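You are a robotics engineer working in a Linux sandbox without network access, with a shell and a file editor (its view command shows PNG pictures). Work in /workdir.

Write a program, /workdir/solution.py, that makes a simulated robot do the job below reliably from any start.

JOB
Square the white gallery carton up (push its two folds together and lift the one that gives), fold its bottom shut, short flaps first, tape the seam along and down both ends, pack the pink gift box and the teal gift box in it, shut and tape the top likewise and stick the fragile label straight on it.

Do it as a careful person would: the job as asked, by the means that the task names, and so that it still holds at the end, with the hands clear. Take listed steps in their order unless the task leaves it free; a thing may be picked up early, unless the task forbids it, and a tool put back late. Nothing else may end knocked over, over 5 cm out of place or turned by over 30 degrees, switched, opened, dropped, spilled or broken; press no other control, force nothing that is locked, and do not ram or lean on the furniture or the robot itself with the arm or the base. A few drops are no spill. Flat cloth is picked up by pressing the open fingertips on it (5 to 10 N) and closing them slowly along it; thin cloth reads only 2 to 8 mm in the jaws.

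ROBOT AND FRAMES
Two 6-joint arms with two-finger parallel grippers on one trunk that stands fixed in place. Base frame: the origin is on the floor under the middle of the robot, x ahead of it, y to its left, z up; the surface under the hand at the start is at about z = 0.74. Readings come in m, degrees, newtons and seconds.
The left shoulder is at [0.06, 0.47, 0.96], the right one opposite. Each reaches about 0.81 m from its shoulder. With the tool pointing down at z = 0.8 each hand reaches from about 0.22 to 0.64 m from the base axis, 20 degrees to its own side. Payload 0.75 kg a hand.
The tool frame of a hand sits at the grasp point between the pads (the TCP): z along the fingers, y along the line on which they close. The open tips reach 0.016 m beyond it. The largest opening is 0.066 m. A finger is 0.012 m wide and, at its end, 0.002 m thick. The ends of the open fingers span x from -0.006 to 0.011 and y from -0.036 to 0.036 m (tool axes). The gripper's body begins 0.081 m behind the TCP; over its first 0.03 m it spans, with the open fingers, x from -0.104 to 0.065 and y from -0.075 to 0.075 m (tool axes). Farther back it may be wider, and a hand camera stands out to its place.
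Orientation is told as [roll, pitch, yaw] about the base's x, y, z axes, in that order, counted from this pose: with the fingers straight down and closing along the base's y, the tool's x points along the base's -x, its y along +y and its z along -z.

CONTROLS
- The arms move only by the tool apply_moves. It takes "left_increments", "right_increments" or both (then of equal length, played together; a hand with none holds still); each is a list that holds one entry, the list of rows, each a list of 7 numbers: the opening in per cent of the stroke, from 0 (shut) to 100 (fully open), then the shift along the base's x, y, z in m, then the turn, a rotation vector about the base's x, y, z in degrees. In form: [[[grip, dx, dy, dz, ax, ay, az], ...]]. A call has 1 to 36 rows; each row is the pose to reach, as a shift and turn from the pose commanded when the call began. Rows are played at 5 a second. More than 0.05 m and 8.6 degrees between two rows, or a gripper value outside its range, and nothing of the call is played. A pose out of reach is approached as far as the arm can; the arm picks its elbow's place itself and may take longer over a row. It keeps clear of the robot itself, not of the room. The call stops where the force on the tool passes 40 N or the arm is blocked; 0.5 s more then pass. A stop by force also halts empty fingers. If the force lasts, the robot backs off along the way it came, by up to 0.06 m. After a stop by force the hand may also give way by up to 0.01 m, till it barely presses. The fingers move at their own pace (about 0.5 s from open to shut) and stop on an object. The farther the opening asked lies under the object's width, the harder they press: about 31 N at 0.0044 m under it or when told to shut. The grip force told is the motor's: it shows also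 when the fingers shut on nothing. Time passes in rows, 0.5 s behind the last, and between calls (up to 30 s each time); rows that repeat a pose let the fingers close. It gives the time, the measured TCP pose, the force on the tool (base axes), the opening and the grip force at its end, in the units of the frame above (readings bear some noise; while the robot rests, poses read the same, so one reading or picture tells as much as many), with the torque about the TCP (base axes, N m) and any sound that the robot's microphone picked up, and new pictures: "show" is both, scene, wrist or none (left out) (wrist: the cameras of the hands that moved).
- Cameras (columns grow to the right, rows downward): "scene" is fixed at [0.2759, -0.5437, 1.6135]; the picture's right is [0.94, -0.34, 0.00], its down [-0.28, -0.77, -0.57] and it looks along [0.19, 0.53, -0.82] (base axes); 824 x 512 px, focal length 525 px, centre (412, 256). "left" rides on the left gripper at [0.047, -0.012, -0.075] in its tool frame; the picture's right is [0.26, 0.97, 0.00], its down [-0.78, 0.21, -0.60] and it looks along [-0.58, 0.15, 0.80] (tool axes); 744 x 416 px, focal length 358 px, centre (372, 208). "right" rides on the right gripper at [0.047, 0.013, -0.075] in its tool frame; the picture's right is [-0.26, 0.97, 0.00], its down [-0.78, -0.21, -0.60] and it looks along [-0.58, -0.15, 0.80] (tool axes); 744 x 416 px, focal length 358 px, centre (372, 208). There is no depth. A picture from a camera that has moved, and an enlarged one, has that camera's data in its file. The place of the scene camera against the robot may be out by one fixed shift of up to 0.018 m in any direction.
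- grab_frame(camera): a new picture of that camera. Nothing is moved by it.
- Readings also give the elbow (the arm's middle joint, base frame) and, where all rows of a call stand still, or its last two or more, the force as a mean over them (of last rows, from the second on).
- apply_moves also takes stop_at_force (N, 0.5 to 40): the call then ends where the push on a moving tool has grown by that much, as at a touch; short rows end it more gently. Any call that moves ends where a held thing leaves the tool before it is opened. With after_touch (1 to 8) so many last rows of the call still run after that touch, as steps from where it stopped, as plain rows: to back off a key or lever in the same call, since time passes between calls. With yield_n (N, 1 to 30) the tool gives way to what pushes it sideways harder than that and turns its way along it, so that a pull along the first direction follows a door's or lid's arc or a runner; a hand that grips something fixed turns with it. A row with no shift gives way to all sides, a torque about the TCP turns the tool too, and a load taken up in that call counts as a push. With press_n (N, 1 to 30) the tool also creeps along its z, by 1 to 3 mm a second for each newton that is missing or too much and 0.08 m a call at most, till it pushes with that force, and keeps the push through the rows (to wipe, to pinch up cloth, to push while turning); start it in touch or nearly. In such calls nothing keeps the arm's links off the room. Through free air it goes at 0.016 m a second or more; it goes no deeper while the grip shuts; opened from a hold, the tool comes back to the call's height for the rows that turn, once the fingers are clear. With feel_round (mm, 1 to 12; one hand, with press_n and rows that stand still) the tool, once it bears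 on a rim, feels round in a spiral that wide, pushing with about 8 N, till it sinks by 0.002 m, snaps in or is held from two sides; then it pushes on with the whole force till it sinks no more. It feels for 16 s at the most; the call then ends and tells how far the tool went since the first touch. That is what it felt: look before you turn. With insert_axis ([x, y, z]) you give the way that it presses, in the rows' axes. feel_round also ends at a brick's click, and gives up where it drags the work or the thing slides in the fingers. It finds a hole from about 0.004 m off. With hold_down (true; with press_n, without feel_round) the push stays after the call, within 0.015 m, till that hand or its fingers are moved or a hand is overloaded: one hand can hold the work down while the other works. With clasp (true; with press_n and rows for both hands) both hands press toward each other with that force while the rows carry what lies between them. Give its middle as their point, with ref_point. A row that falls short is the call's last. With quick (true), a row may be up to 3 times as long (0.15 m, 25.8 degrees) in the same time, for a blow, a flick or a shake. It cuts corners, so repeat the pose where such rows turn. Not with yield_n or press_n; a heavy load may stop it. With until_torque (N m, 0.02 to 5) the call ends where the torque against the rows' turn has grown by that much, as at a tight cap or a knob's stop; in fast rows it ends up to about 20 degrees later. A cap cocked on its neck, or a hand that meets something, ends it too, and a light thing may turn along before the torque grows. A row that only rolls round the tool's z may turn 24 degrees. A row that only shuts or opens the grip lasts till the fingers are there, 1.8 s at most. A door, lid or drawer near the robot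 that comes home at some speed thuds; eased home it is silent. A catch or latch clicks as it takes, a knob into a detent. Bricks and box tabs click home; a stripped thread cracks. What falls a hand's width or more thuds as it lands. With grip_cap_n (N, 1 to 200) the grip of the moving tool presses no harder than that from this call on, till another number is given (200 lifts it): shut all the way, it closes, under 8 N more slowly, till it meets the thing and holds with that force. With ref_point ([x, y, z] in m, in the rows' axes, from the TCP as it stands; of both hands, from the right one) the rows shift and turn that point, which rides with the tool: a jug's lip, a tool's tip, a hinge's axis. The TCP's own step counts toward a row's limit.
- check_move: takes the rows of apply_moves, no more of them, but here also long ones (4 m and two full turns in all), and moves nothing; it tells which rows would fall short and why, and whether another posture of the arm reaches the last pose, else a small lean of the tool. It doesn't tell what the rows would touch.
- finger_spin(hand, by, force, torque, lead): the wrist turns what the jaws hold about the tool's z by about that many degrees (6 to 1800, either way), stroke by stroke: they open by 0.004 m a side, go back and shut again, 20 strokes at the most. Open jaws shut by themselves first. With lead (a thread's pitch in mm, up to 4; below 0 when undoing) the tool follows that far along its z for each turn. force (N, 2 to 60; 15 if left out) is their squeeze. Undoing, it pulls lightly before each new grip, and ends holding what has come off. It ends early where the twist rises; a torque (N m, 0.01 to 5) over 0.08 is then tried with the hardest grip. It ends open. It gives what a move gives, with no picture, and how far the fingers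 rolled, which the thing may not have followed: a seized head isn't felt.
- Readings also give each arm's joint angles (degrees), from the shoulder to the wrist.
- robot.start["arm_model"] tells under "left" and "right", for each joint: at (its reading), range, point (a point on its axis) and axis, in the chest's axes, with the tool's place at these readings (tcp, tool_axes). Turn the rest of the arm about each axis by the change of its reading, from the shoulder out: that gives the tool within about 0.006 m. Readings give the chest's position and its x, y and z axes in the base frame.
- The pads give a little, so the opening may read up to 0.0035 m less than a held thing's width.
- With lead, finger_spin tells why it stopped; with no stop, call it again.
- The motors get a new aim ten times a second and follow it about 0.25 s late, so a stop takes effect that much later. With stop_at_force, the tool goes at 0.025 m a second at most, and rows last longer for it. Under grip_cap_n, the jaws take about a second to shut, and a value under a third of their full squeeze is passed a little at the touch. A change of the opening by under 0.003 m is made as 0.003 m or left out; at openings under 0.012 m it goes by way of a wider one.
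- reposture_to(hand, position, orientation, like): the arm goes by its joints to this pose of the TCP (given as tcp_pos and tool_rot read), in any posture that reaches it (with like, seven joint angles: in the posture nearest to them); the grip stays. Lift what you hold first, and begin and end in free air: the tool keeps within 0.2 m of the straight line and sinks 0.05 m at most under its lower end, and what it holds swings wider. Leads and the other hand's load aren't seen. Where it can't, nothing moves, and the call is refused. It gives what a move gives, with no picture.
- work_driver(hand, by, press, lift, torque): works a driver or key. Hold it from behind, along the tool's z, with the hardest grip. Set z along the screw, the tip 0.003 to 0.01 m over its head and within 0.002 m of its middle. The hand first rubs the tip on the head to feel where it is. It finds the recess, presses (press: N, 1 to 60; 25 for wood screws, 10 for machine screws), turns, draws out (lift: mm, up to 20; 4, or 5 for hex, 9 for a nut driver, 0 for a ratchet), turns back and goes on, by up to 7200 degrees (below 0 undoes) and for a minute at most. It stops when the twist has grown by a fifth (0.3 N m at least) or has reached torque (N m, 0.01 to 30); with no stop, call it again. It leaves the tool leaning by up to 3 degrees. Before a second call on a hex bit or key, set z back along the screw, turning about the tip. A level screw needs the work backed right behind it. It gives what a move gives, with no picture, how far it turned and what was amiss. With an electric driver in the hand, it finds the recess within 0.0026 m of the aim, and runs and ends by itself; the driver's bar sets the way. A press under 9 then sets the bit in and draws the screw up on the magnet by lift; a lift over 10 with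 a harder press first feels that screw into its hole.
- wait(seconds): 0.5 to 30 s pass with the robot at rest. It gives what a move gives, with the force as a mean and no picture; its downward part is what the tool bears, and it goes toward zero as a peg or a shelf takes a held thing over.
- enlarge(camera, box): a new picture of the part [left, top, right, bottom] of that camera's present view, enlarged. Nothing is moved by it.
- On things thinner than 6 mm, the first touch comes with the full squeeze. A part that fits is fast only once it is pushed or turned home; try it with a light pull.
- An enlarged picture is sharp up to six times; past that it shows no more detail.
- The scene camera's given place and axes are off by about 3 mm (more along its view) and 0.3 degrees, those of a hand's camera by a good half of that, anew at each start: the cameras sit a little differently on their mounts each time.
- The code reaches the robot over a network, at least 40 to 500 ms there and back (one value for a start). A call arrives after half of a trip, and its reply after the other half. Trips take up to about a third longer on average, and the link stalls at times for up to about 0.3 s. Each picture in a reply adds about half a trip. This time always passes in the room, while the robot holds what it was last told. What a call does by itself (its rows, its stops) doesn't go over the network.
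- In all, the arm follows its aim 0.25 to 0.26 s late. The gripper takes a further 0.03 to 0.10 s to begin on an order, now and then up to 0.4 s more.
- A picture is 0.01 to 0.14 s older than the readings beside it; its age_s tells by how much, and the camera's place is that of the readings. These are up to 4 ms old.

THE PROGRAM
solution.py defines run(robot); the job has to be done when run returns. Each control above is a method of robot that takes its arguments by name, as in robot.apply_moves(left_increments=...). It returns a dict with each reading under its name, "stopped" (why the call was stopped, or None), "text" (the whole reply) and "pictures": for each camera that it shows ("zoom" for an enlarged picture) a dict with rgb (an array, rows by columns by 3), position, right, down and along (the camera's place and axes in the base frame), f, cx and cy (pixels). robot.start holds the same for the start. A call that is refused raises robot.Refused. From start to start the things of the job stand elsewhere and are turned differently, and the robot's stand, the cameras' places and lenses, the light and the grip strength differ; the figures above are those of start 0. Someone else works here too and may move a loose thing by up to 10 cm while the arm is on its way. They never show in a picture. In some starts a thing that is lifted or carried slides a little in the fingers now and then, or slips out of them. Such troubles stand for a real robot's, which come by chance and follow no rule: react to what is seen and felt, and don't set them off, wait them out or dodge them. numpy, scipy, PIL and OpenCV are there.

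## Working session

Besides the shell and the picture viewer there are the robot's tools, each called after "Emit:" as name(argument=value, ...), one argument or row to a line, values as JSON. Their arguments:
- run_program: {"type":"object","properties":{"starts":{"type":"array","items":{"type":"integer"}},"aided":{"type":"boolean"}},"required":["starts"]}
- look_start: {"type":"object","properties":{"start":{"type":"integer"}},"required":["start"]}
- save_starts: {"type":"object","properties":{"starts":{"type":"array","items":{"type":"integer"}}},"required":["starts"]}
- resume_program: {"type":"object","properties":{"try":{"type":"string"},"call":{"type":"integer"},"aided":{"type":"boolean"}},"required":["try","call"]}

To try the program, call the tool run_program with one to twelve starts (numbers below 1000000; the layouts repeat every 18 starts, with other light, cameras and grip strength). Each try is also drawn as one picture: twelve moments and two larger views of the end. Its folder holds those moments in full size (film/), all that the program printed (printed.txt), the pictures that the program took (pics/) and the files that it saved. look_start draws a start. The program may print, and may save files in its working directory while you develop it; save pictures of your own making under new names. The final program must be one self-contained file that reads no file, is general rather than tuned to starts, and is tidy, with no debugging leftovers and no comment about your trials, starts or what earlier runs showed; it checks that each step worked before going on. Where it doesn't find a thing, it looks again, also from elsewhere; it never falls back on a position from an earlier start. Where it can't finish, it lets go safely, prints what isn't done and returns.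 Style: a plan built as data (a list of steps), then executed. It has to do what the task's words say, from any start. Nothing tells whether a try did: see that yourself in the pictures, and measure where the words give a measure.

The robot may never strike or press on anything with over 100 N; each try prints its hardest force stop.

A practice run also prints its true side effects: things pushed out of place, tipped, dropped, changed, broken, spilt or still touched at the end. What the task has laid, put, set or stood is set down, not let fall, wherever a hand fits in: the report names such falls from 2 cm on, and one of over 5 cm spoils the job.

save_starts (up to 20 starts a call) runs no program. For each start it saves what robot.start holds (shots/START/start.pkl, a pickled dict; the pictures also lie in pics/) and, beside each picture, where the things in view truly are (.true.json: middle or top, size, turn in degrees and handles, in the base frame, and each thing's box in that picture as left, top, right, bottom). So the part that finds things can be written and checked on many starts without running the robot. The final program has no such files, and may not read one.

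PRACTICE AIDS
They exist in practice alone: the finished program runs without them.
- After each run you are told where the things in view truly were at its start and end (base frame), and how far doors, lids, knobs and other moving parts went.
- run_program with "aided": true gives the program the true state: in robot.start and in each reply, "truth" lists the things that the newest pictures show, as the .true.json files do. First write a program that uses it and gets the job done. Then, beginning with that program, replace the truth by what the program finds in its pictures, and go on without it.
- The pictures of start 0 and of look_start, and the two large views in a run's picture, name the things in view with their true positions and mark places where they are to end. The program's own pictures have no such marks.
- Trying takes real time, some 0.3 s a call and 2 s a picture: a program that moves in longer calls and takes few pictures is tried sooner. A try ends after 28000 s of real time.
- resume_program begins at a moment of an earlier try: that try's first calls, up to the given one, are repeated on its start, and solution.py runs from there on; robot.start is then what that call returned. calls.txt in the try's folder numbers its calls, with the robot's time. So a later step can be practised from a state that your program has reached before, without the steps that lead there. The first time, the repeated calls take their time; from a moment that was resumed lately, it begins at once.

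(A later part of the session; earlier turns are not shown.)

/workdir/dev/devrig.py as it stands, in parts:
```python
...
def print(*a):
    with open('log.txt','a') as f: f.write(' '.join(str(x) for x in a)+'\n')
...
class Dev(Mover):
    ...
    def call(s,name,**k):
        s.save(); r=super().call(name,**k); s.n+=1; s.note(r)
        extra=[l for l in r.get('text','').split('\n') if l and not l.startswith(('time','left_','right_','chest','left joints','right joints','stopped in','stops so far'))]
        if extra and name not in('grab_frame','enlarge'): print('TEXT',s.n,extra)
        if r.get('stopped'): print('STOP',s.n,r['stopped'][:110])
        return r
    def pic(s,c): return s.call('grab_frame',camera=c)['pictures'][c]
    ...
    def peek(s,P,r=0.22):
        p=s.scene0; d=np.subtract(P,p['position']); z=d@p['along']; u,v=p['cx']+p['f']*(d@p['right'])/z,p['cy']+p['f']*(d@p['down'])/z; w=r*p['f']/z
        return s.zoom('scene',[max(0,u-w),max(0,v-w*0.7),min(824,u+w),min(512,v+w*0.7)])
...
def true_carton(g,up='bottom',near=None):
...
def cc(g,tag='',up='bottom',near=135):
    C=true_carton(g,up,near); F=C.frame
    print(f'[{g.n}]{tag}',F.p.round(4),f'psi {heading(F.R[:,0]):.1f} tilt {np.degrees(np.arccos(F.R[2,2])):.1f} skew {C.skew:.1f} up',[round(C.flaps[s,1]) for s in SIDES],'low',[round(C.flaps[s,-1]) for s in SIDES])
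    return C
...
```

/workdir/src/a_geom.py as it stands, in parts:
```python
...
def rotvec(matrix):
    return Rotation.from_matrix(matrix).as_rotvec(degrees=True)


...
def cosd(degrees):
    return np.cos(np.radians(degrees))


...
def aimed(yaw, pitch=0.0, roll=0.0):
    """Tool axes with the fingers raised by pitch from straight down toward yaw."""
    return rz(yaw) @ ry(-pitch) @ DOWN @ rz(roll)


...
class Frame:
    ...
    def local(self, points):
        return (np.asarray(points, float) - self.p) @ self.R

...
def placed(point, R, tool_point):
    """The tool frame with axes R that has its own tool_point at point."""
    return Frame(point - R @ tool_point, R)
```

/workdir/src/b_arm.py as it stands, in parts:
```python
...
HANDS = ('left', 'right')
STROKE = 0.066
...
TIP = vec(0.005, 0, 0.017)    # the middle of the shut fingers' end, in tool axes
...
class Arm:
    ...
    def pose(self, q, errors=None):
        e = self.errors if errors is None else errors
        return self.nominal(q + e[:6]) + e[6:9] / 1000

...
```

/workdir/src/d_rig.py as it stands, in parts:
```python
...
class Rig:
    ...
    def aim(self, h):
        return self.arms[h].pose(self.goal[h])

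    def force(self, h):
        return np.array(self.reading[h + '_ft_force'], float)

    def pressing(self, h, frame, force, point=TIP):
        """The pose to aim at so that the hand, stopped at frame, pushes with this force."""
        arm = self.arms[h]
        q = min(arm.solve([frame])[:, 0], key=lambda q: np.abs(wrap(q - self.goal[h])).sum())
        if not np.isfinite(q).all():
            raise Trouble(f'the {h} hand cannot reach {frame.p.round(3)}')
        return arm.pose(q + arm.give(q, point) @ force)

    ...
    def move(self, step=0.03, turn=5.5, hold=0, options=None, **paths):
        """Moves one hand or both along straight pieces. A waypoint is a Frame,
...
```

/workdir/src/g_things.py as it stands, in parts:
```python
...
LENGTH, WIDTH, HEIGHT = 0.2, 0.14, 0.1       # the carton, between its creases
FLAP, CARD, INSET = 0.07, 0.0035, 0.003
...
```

Emit:
resume_program(
  try="065_start6",
  call=184,
  aided=true,
)

```text
start 6: the program ran to its end; ended at 641 s after 71 calls; force stops 0; side effects: pk carton back bottom is still touched; pk carton front bottom is still touched; picture: runs/067_start6/film.png
truly, at the start (base frame, m): white gallery carton middle [0.47, -0.02, 0.742], turned -90.0 degrees; pink gift box middle [0.379, 0.22, 0.757], turned -93.0 degrees; white gallery carton inside top [0.425, -0.02, 0.813], turned -90.0 degrees; teal gift box middle [0.473, 0.229, 0.757], turned -105.0 degrees; fragile label middle [0.585, 0.26, 0.815], turned -93.0 degrees; white gallery carton front bottom flap middle [0.384, -0.02, 0.742], turned to 0.0 degrees (shut 90.0, open 0.0); white gallery carton left bottom flap middle [0.388, 0.01, 0.748], turned to 0.0 degrees (shut 90.0, open 0.0); white gallery carton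 back bottom flap middle [0.384, -0.16, 0.751], turned to 0.0 degrees (shut 90.0, open 0.0); label feeder middle [0.611, 0.259, 0.777], turned -93.0 degrees; white gallery carton right bottom flap middle [0.388, -0.19, 0.744], turned to -0.0 degrees (shut 90.0, open 0.0); white gallery carton left wall middle [0.47, 0.01, 0.748], turned to 2.0 degrees (shut 90.0, open 0.0); white gallery carton back wall middle [0.47, -0.16, 0.751], turned to 178.0 degrees (shut 90.0, open 0.0); white gallery carton right wall middle [0.47, -0.19, 0.744], turned to 2.0 degrees (shut 90.0, open 0.0); white gallery carton left top flap middle [0.552, 0.01, 0.748], turned to 0.0 degrees (shut 90.0, open 0.0); white gallery carton front top flap middle [0.556, -0.02, 0.742], turned to 0.0 degrees (shut 90.0, open 0.0); white gallery carton back top flap middle [0.556, -0.16, 0.751], turned to 0.0 degrees (shut 90.0, open 0.0)
truly, at the end (base frame, m): white gallery carton middle [0.468, -0.107, 0.861], turned 130.0 degrees; pink gift box middle [0.379, 0.22, 0.757], turned -93.0 degrees; teal gift box middle [0.473, 0.229, 0.757], turned -105.0 degrees; fragile label middle [0.585, 0.26, 0.815], turned -93.0 degrees; white gallery carton right bottom flap middle [0.368, -0.101, 0.908], turned to 90.2 degrees (shut 90.0, open 0.0); white gallery carton right wall middle [0.346, -0.073, 0.861], turned to 87.9 degrees (shut 90.0, open 0.0); white gallery carton back bottom flap middle [0.382, -0.172, 0.912], turned to 90.4 degrees (shut 90.0, open 0.0); white gallery carton front bottom flap middle [0.44, -0.13, 0.912], turned to 90.4 degrees (shut 90.0, open 0.0); white gallery carton left bottom flap middle [0.454, -0.201, 0.908], turned to 90.3 degrees (shut 90.0, open 0.0); white gallery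 carton back wall middle [0.354, -0.195, 0.861], turned to 92.1 degrees (shut 90.0, open 0.0); white gallery carton left wall middle [0.476, -0.23, 0.861], turned to 87.9 degrees (shut 90.0, open 0.0); white gallery carton right top flap middle [0.346, -0.073, 0.779], turned to -0.0 degrees (shut 90.0, open 0.0); white gallery carton front top flap middle [0.468, -0.107, 0.775], turned to 0.1 degrees (shut 90.0, open 0.0); white gallery carton back top flap middle [0.355, -0.194, 0.775], turned to 1.9 degrees (shut 90.0, open 0.0); white gallery carton left top flap middle [0.476, -0.23, 0.779], turned to 0.0 degrees (shut 90.0, open 0.0); red tape gun middle [0.519, -0.46, 0.769], turned 9.0 degrees
truly, parts that move: white gallery carton front bottom flap turns from 90 (shut) to 0 (open) degrees: 0 at the start, 0 to 90.4 on the way, 90.4 at the end; white gallery carton left bottom flap turns from 90 (shut) to 0 (open) degrees: 0 at the start, 0 to 90.3 on the way, 90.3 at the end; white gallery carton back bottom flap turns from 90 (shut) to 0 (open) degrees: 0 at the start, 0 to 90.4 on the way, 90.4 at the end; white gallery carton right bottom flap turns from 90 (shut) to 0 (open) degrees: -0 at the start, -0 to 90.2 on the way, 90.2 at the end; white gallery carton left wall turns from 90 (shut) to 0 (open) degrees: 2 at the start, 2 to 87.9 on the way, 87.9 at the end; white gallery carton back wall turns from 90 (shut) to 0 (open) degrees: 178 at the start, 92.1 to 178 on the way, 92.1 at the end; white gallery carton right wall turns from 90 (shut) to 0 (open) degrees: 2 at the start, 2 to 87.9 on the way, 87.9 at the end; white gallery carton left top flap turns from 90 (shut) to 0 (open) degrees: 0 at the start, 0 to 0 on the way, 0 at the end
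```

```bash
cd /workdir; cat $(dev/last)/log.txt | sed 's/np.float64//g' | cut -c1-220
```

```text
[184] [ 0.4112 -0.1509  0.861 ] psi 129.7 tilt 0.0 skew -2.1 up [90, 90, 90, 90] low [0, 2, 0, 0]
0 0 0 [(6.7), (-5.0), (-13.8), (-3.4)] z [-0.0707  0.0409  0.0515] [ 0.0001 -0.0014  0.    ]
0 8 0 [(5.5), (-6.5), (-13.0), (-4.6)] z [-0.0714  0.04    0.0514] [ 0.0003 -0.0028  0.    ]
0 30 0 [(5.7), (-8.4), (-11.2), (-3.3)] z [-0.0726  0.0421  0.0517] [ 0.0003 -0.0028  0.    ]
0 30 90 [(6.5), (-9.1), (-8.8), (-2.6)] z [-0.0749  0.0412  0.0518] [ 0.0001 -0.0014  0.    ]
0.066 0 0 [(8.2), (-2.7), (-14.8), (-2.0)] z [-0.0698 -0.0016  0.0516] [ 0.0001 -0.0014  0.    ]
0.066 30 0 [(7.7), (-6.8), (-11.1), (0.7)] z [-0.0757 -0.0011  0.0513] [ 0.0001 -0.0014  0.    ]
0.066 8 90 [(2.4), (-3.8), (-17.1), (-2.1)] z [-0.0674  0.0014  0.0515] [ 0.0003 -0.0028  0.    ]
0.066 -20 90 [(5.7), (-7.7), (-10.1), (-7.0)] z [-0.0737  0.0514  0.0519] [ 0.0003 -0.0028  0.    ]
1.6514181438070827 mm/N
end call 255
```

```bash
cd /workdir; cat > dev/e39.py <<'E'
def experiment(g):
    C=cc(g); F=C.frame; zc=-0.01; x=LENGTH/2+CARD
    def tip(h,p,op,out=0,dz=0,dy=0):
        s=1 if h=='left' else -1
        return placed(F(s*(x+out+0.0045*abs(cosd(p))),dy,zc+dz),F.R@aimed(90+90*s-15*(s<0),p,0),TIP),op
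    def P(h,p,op,f,dz=0,dy=0): return g.pressing(h,tip(h,p,op,0,dz,dy)[0],F.R@X*(-f if h=='left' else f)),op
    def show(tag):
        D=true_carton(g,near=135)
        print(g.n,tag,'carton',(F.local(D.frame.p)*1000).round(),rotvec(F.R.T@D.frame.R).round(1),*[(h[0],(F.local(g.pose(h)(TIP))*1000).round().tolist(),(F.local(g.aim(h)(TIP))*1000).round().tolist(),(g.force(h)@F.R).round().tolist()) for h in HANDS])
    O={'left':STROKE,'right':0}; p=60; show('start')
    for f in (0,4,8,16):
        g.move(**{h:P(h,p,O[h],f) for h in O},step=0.004,hold=1); show(f)
    g.peek(F.p,0.2); g.pic('left'); g.pic('right')
    for dz in (0.008,0.016,0.024): g.move(**{h:P(h,p,O[h],f,dz) for h in O},step=0.004,hold=1); show(dz)
    g.call('wait',seconds=3); show('later'); g.peek(F.p,0.2)
    for dz in (0,-0.015): g.move(**{h:P(h,p,O[h],f,dz) for h in O},step=0.004,hold=1); show(dz)
E
dev/mk dev/e39.py 065 184 2>&1 | cut -c1-200 | head
```

```text
dry ok
```

Emit:
resume_program(
  try="065_start6",
  call=184,
  aided=true,
)

```text
start 6: the program ran to its end; ended at 521 s after 14 calls; force stops 0; side effects: pk carton right is still touched; pk carton left is still touched; picture: runs/068_start6/film.png
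truly, at the start (base frame, m): white gallery carton middle [0.47, -0.02, 0.742], turned -90.0 degrees; pink gift box middle [0.379, 0.22, 0.757], turned -93.0 degrees; white gallery carton inside top [0.425, -0.02, 0.813], turned -90.0 degrees; teal gift box middle [0.473, 0.229, 0.757], turned -105.0 degrees; fragile label middle [0.585, 0.26, 0.815], turned -93.0 degrees; white gallery carton front bottom flap middle [0.384, -0.02, 0.742], turned to 0.0 degrees (shut 90.0, open 0.0); white gallery carton left bottom flap middle [0.388, 0.01, 0.748], turned to 0.0 degrees (shut 90.0, open 0.0); white gallery carton back bottom flap middle [0.384, -0.16, 0.751], turned to 0.0 degrees (shut 90.0, open 0.0); label feeder middle [0.611, 0.259, 0.777], turned -93.0 degrees; white gallery carton right bottom flap middle [0.388, -0.19, 0.744], turned to -0.0 degrees (shut 90.0, open 0.0); white gallery carton left wall middle [0.47, 0.01, 0.748], turned to 2.0 degrees (shut 90.0, open 0.0); white gallery carton back wall middle [0.47, -0.16, 0.751], turned to 178.0 degrees (shut 90.0, open 0.0); white gallery carton right wall middle [0.47, -0.19, 0.744], turned to 2.0 degrees (shut 90.0, open 0.0); white gallery carton left top flap middle [0.552, 0.01, 0.748], turned to 0.0 degrees (shut 90.0, open 0.0); white gallery carton front top flap middle [0.556, -0.02, 0.742], turned to 0.0 degrees (shut 90.0, open 0.0); white gallery carton back top flap middle [0.556, -0.16, 0.751], turned to 0.0 degrees (shut 90.0, open 0.0)
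truly, at the end (base frame, m): white gallery carton middle [0.467, -0.107, 0.861], turned 132.0 degrees; pink gift box middle [0.379, 0.22, 0.757], turned -93.0 degrees; white gallery carton inside top [0.413, -0.155, 0.906], turned 132.0 degrees; teal gift box middle [0.473, 0.229, 0.757], turned -105.0 degrees; fragile label middle [0.585, 0.26, 0.815], turned -93.0 degrees; white gallery carton right wall middle [0.344, -0.077, 0.861], turned to 87.9 degrees (shut 90.0, open 0.0); white gallery carton left wall middle [0.479, -0.229, 0.861], turned to 87.9 degrees (shut 90.0, open 0.0); white gallery carton right top flap middle [0.344, -0.077, 0.779], turned to -0.0 degrees (shut 90.0, open 0.0); white gallery carton left top flap middle [0.479, -0.229, 0.779], turned to 0.0 degrees (shut 90.0, open 0.0); white gallery carton left bottom flap middle [0.456, -0.202, 0.908], turned to 90.0 degrees (shut 90.0, open 0.0); white gallery carton right bottom flap middle [0.367, -0.105, 0.908], turned to 90.0 degrees (shut 90.0, open 0.0); white gallery carton back wall middle [0.356, -0.199, 0.861], turned to 92.1 degrees (shut 90.0, open 0.0); white gallery carton back bottom flap middle [0.383, -0.175, 0.912], turned to 90.3 degrees (shut 90.0, open 0.0); white gallery carton front bottom flap middle [0.44, -0.131, 0.912], turned to 90.3 degrees (shut 90.0, open 0.0); white gallery carton back top flap middle [0.357, -0.199, 0.775], turned to 1.3 degrees (shut 90.0, open 0.0); white gallery carton front top flap middle [0.467, -0.108, 0.775], turned to 0.2 degrees (shut 90.0, open 0.0)
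truly, parts that move: white gallery carton front bottom flap turns from 90 (shut) to 0 (open) degrees: 0 at the start, 0 to 90.4 on the way, 90.3 at the end; white gallery carton left bottom flap turns from 90 (shut) to 0 (open) degrees: 0 at the start, 0 to 90.1 on the way, 90 at the end; white gallery carton back bottom flap turns from 90 (shut) to 0 (open) degrees: 0 at the start, 0 to 90.3 on the way, 90.3 at the end; white gallery carton right bottom flap turns from 90 (shut) to 0 (open) degrees: -0 at the start, -0 to 90.2 on the way, 90 at the end; white gallery carton left wall turns from 90 (shut) to 0 (open) degrees: 2 at the start, 2 to 87.9 on the way, 87.9 at the end; white gallery carton back wall turns from 90 (shut) to 0 (open) degrees: 178 at the start, 92.1 to 178 on the way, 92.1 at the end; white gallery carton right wall turns from 90 (shut) to 0 (open) degrees: 2 at the start, 2 to 87.9 on the way, 87.9 at the end; white gallery carton left top flap turns from 90 (shut) to 0 (open) degrees: 0 at the start, 0 to 0 on the way, 0 at the end
```

```bash
cd /workdir; dev/see 4 2 0.7 | sed 's/\.0\b//g' | cut -c1-250
```

```text
[184] [ 0.4112 -0.1509  0.861 ] psi 129.7 tilt 0 skew -2.1 up [90, 90, 90, 90] low [0, 2, 0, 0]
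184 start carton [0. 0. 0.] [0. 0. 0.] ('l', [110, 1, -10], [110, 0, -10], [-1, 1, 2]) ('r', [-111, 1, -10], [-110, -0, -10], [-1, 0, 3])
185 0 carton [-1.  0.  0.] [0.  0.  1.6] ('l', [106, -0, -10], [106, -0, -10], [-1, 1, 4]) ('r', [-108, -1, -6], [-106, 0, -10], [-9, -11, -4])
186 4 carton [0. 1. 0.] [0.  0.  1.6] ('l', [106, -0, -10], [103, -2, -6], [6, 1, -6]) ('r', [-107, -1, -6], [-98, -0, -10], [-7, 2, 3])
187 8 carton [-1.  0.  0.] [0.  0.  1.6] ('l', [105, 0, -9], [101, -4, -2], [12, 1, -4]) ('r', [-107, -0, -8], [-90, -0, -10], [-10, 4, 3])
188 16 carton [-1.  1.  1.] [0.  0.  1.6] ('l', [104, 1, -7], [96, -8, 6], [22, 2, -4]) ('r', [-108, 0, -9], [-74, -0, -9], [-24, -1, 2])
192 0.008 carton [-1.  1.  0.] [0.  0.  1.6] ('l', [104, -0, -3], [96, -9, 13], [20, 2, -7]) ('r', [-109, -1, 2], [-75, -0, -1], [-25, -5, -6])
193 0.016 carton [-1.  1.  1.] [0.4 0.6 1.6] ('l', [105, 0, 4], [96, -9, 20], [21, 3, -8]) ('r', [-108, 0, 11], [-75, -0, 7], [-21, -1, -5])
194 0.024 carton [-1.  0.  1.] [0.4 0.6 1.6] ('l', [105, -0, 11], [97, -9, 28], [20, 2, -7]) ('r', [-108, 0, 18], [-75, -1, 15], [-22, 0, -6])
195 later carton [-2.  1.  0.] [-0.4 -0.   2. ] ('l', [104, -0, 14], [97, -9, 28], [20, 2, -7]) ('r', [-109, 0, 19], [-75, -1, 15], [-24, -2, -5])
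197 0 carton [-1.  1.  0.] [0.  0.  1.6] ('l', [104, -0, -8], [96, -8, 6], [20, 1, 6]) ('r', [-109, 1, -7], [-74, -0, -9], [-25, -1, 3])
198 -0.015 carton [-1.  1.  0.] [0.  0.  1.6] ('l', [104, 0, -23], [95, -8, -8], [31, -2, 6]) ('r', [-109, 3, -22], [-74, 0, -25], [-19, 8, 4])
end call 198
```

View /workdir/pics/m.png

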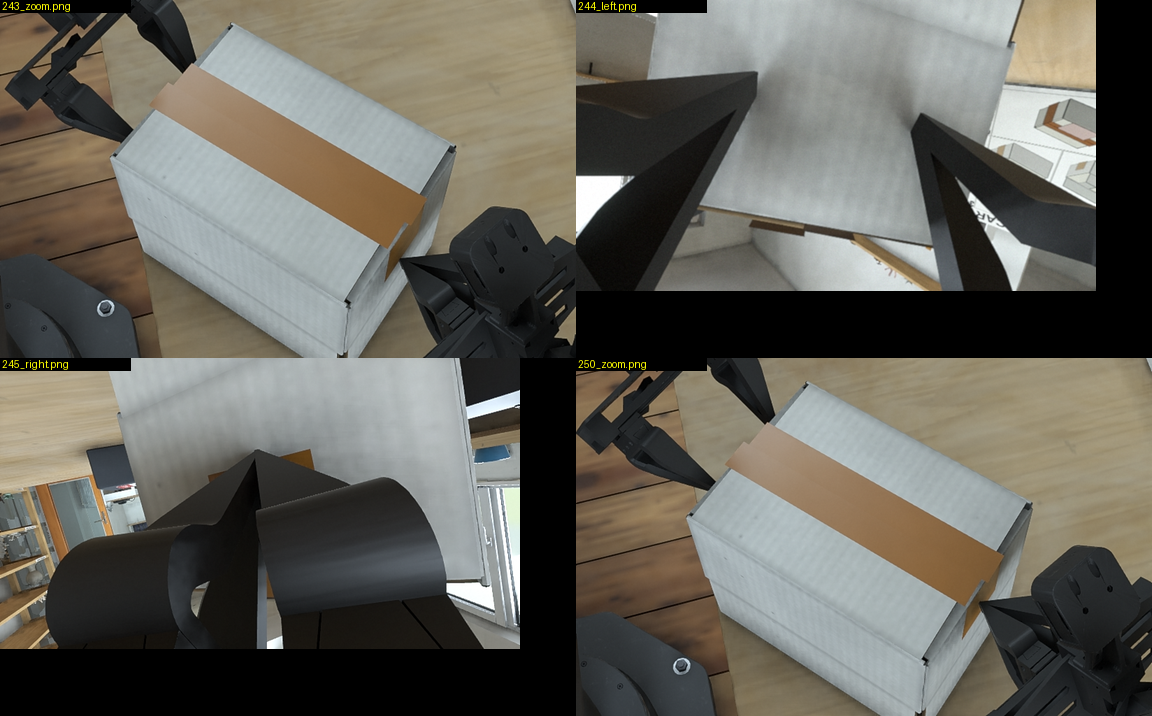

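```bash
cd /workdir; ls; ls src dev
```

```text
dev
pics
runs
shots
solution.py
src
start0
dev:
a1.py
a2.py
c1.py
c2.py
cal1.py
cal2.py
cal3.py
devrig.py
dry.py
e1.py
e10.py
e11.py
e12.py
e13.py
e14.py
e15.py
e16.py
e17.py
e18.py
e19.py
e2.py
e20.py
e21.py
e22.py
e23.py
e24.py
e25.py
e26.py
e27.py
e28.py
e29.py
e3.py
e30.py
e31.py
e32.py
e33.py
e34.py
e35.py
e36.py
e37.py
e38.py
e39.py
e4.py
e5.py
e6.py
e7.py
e8.py
e9.py
f1.py
f2.py
f3.py
f4.py
grid.py
kin.py
last
lib.py
mk
mont.py
ov.py
resume.txt
rig.py
see

src:
a_geom.py
b_arm.py
c_view.py
d_rig.py
e_space.py
f_mover.py
g_things.py
```

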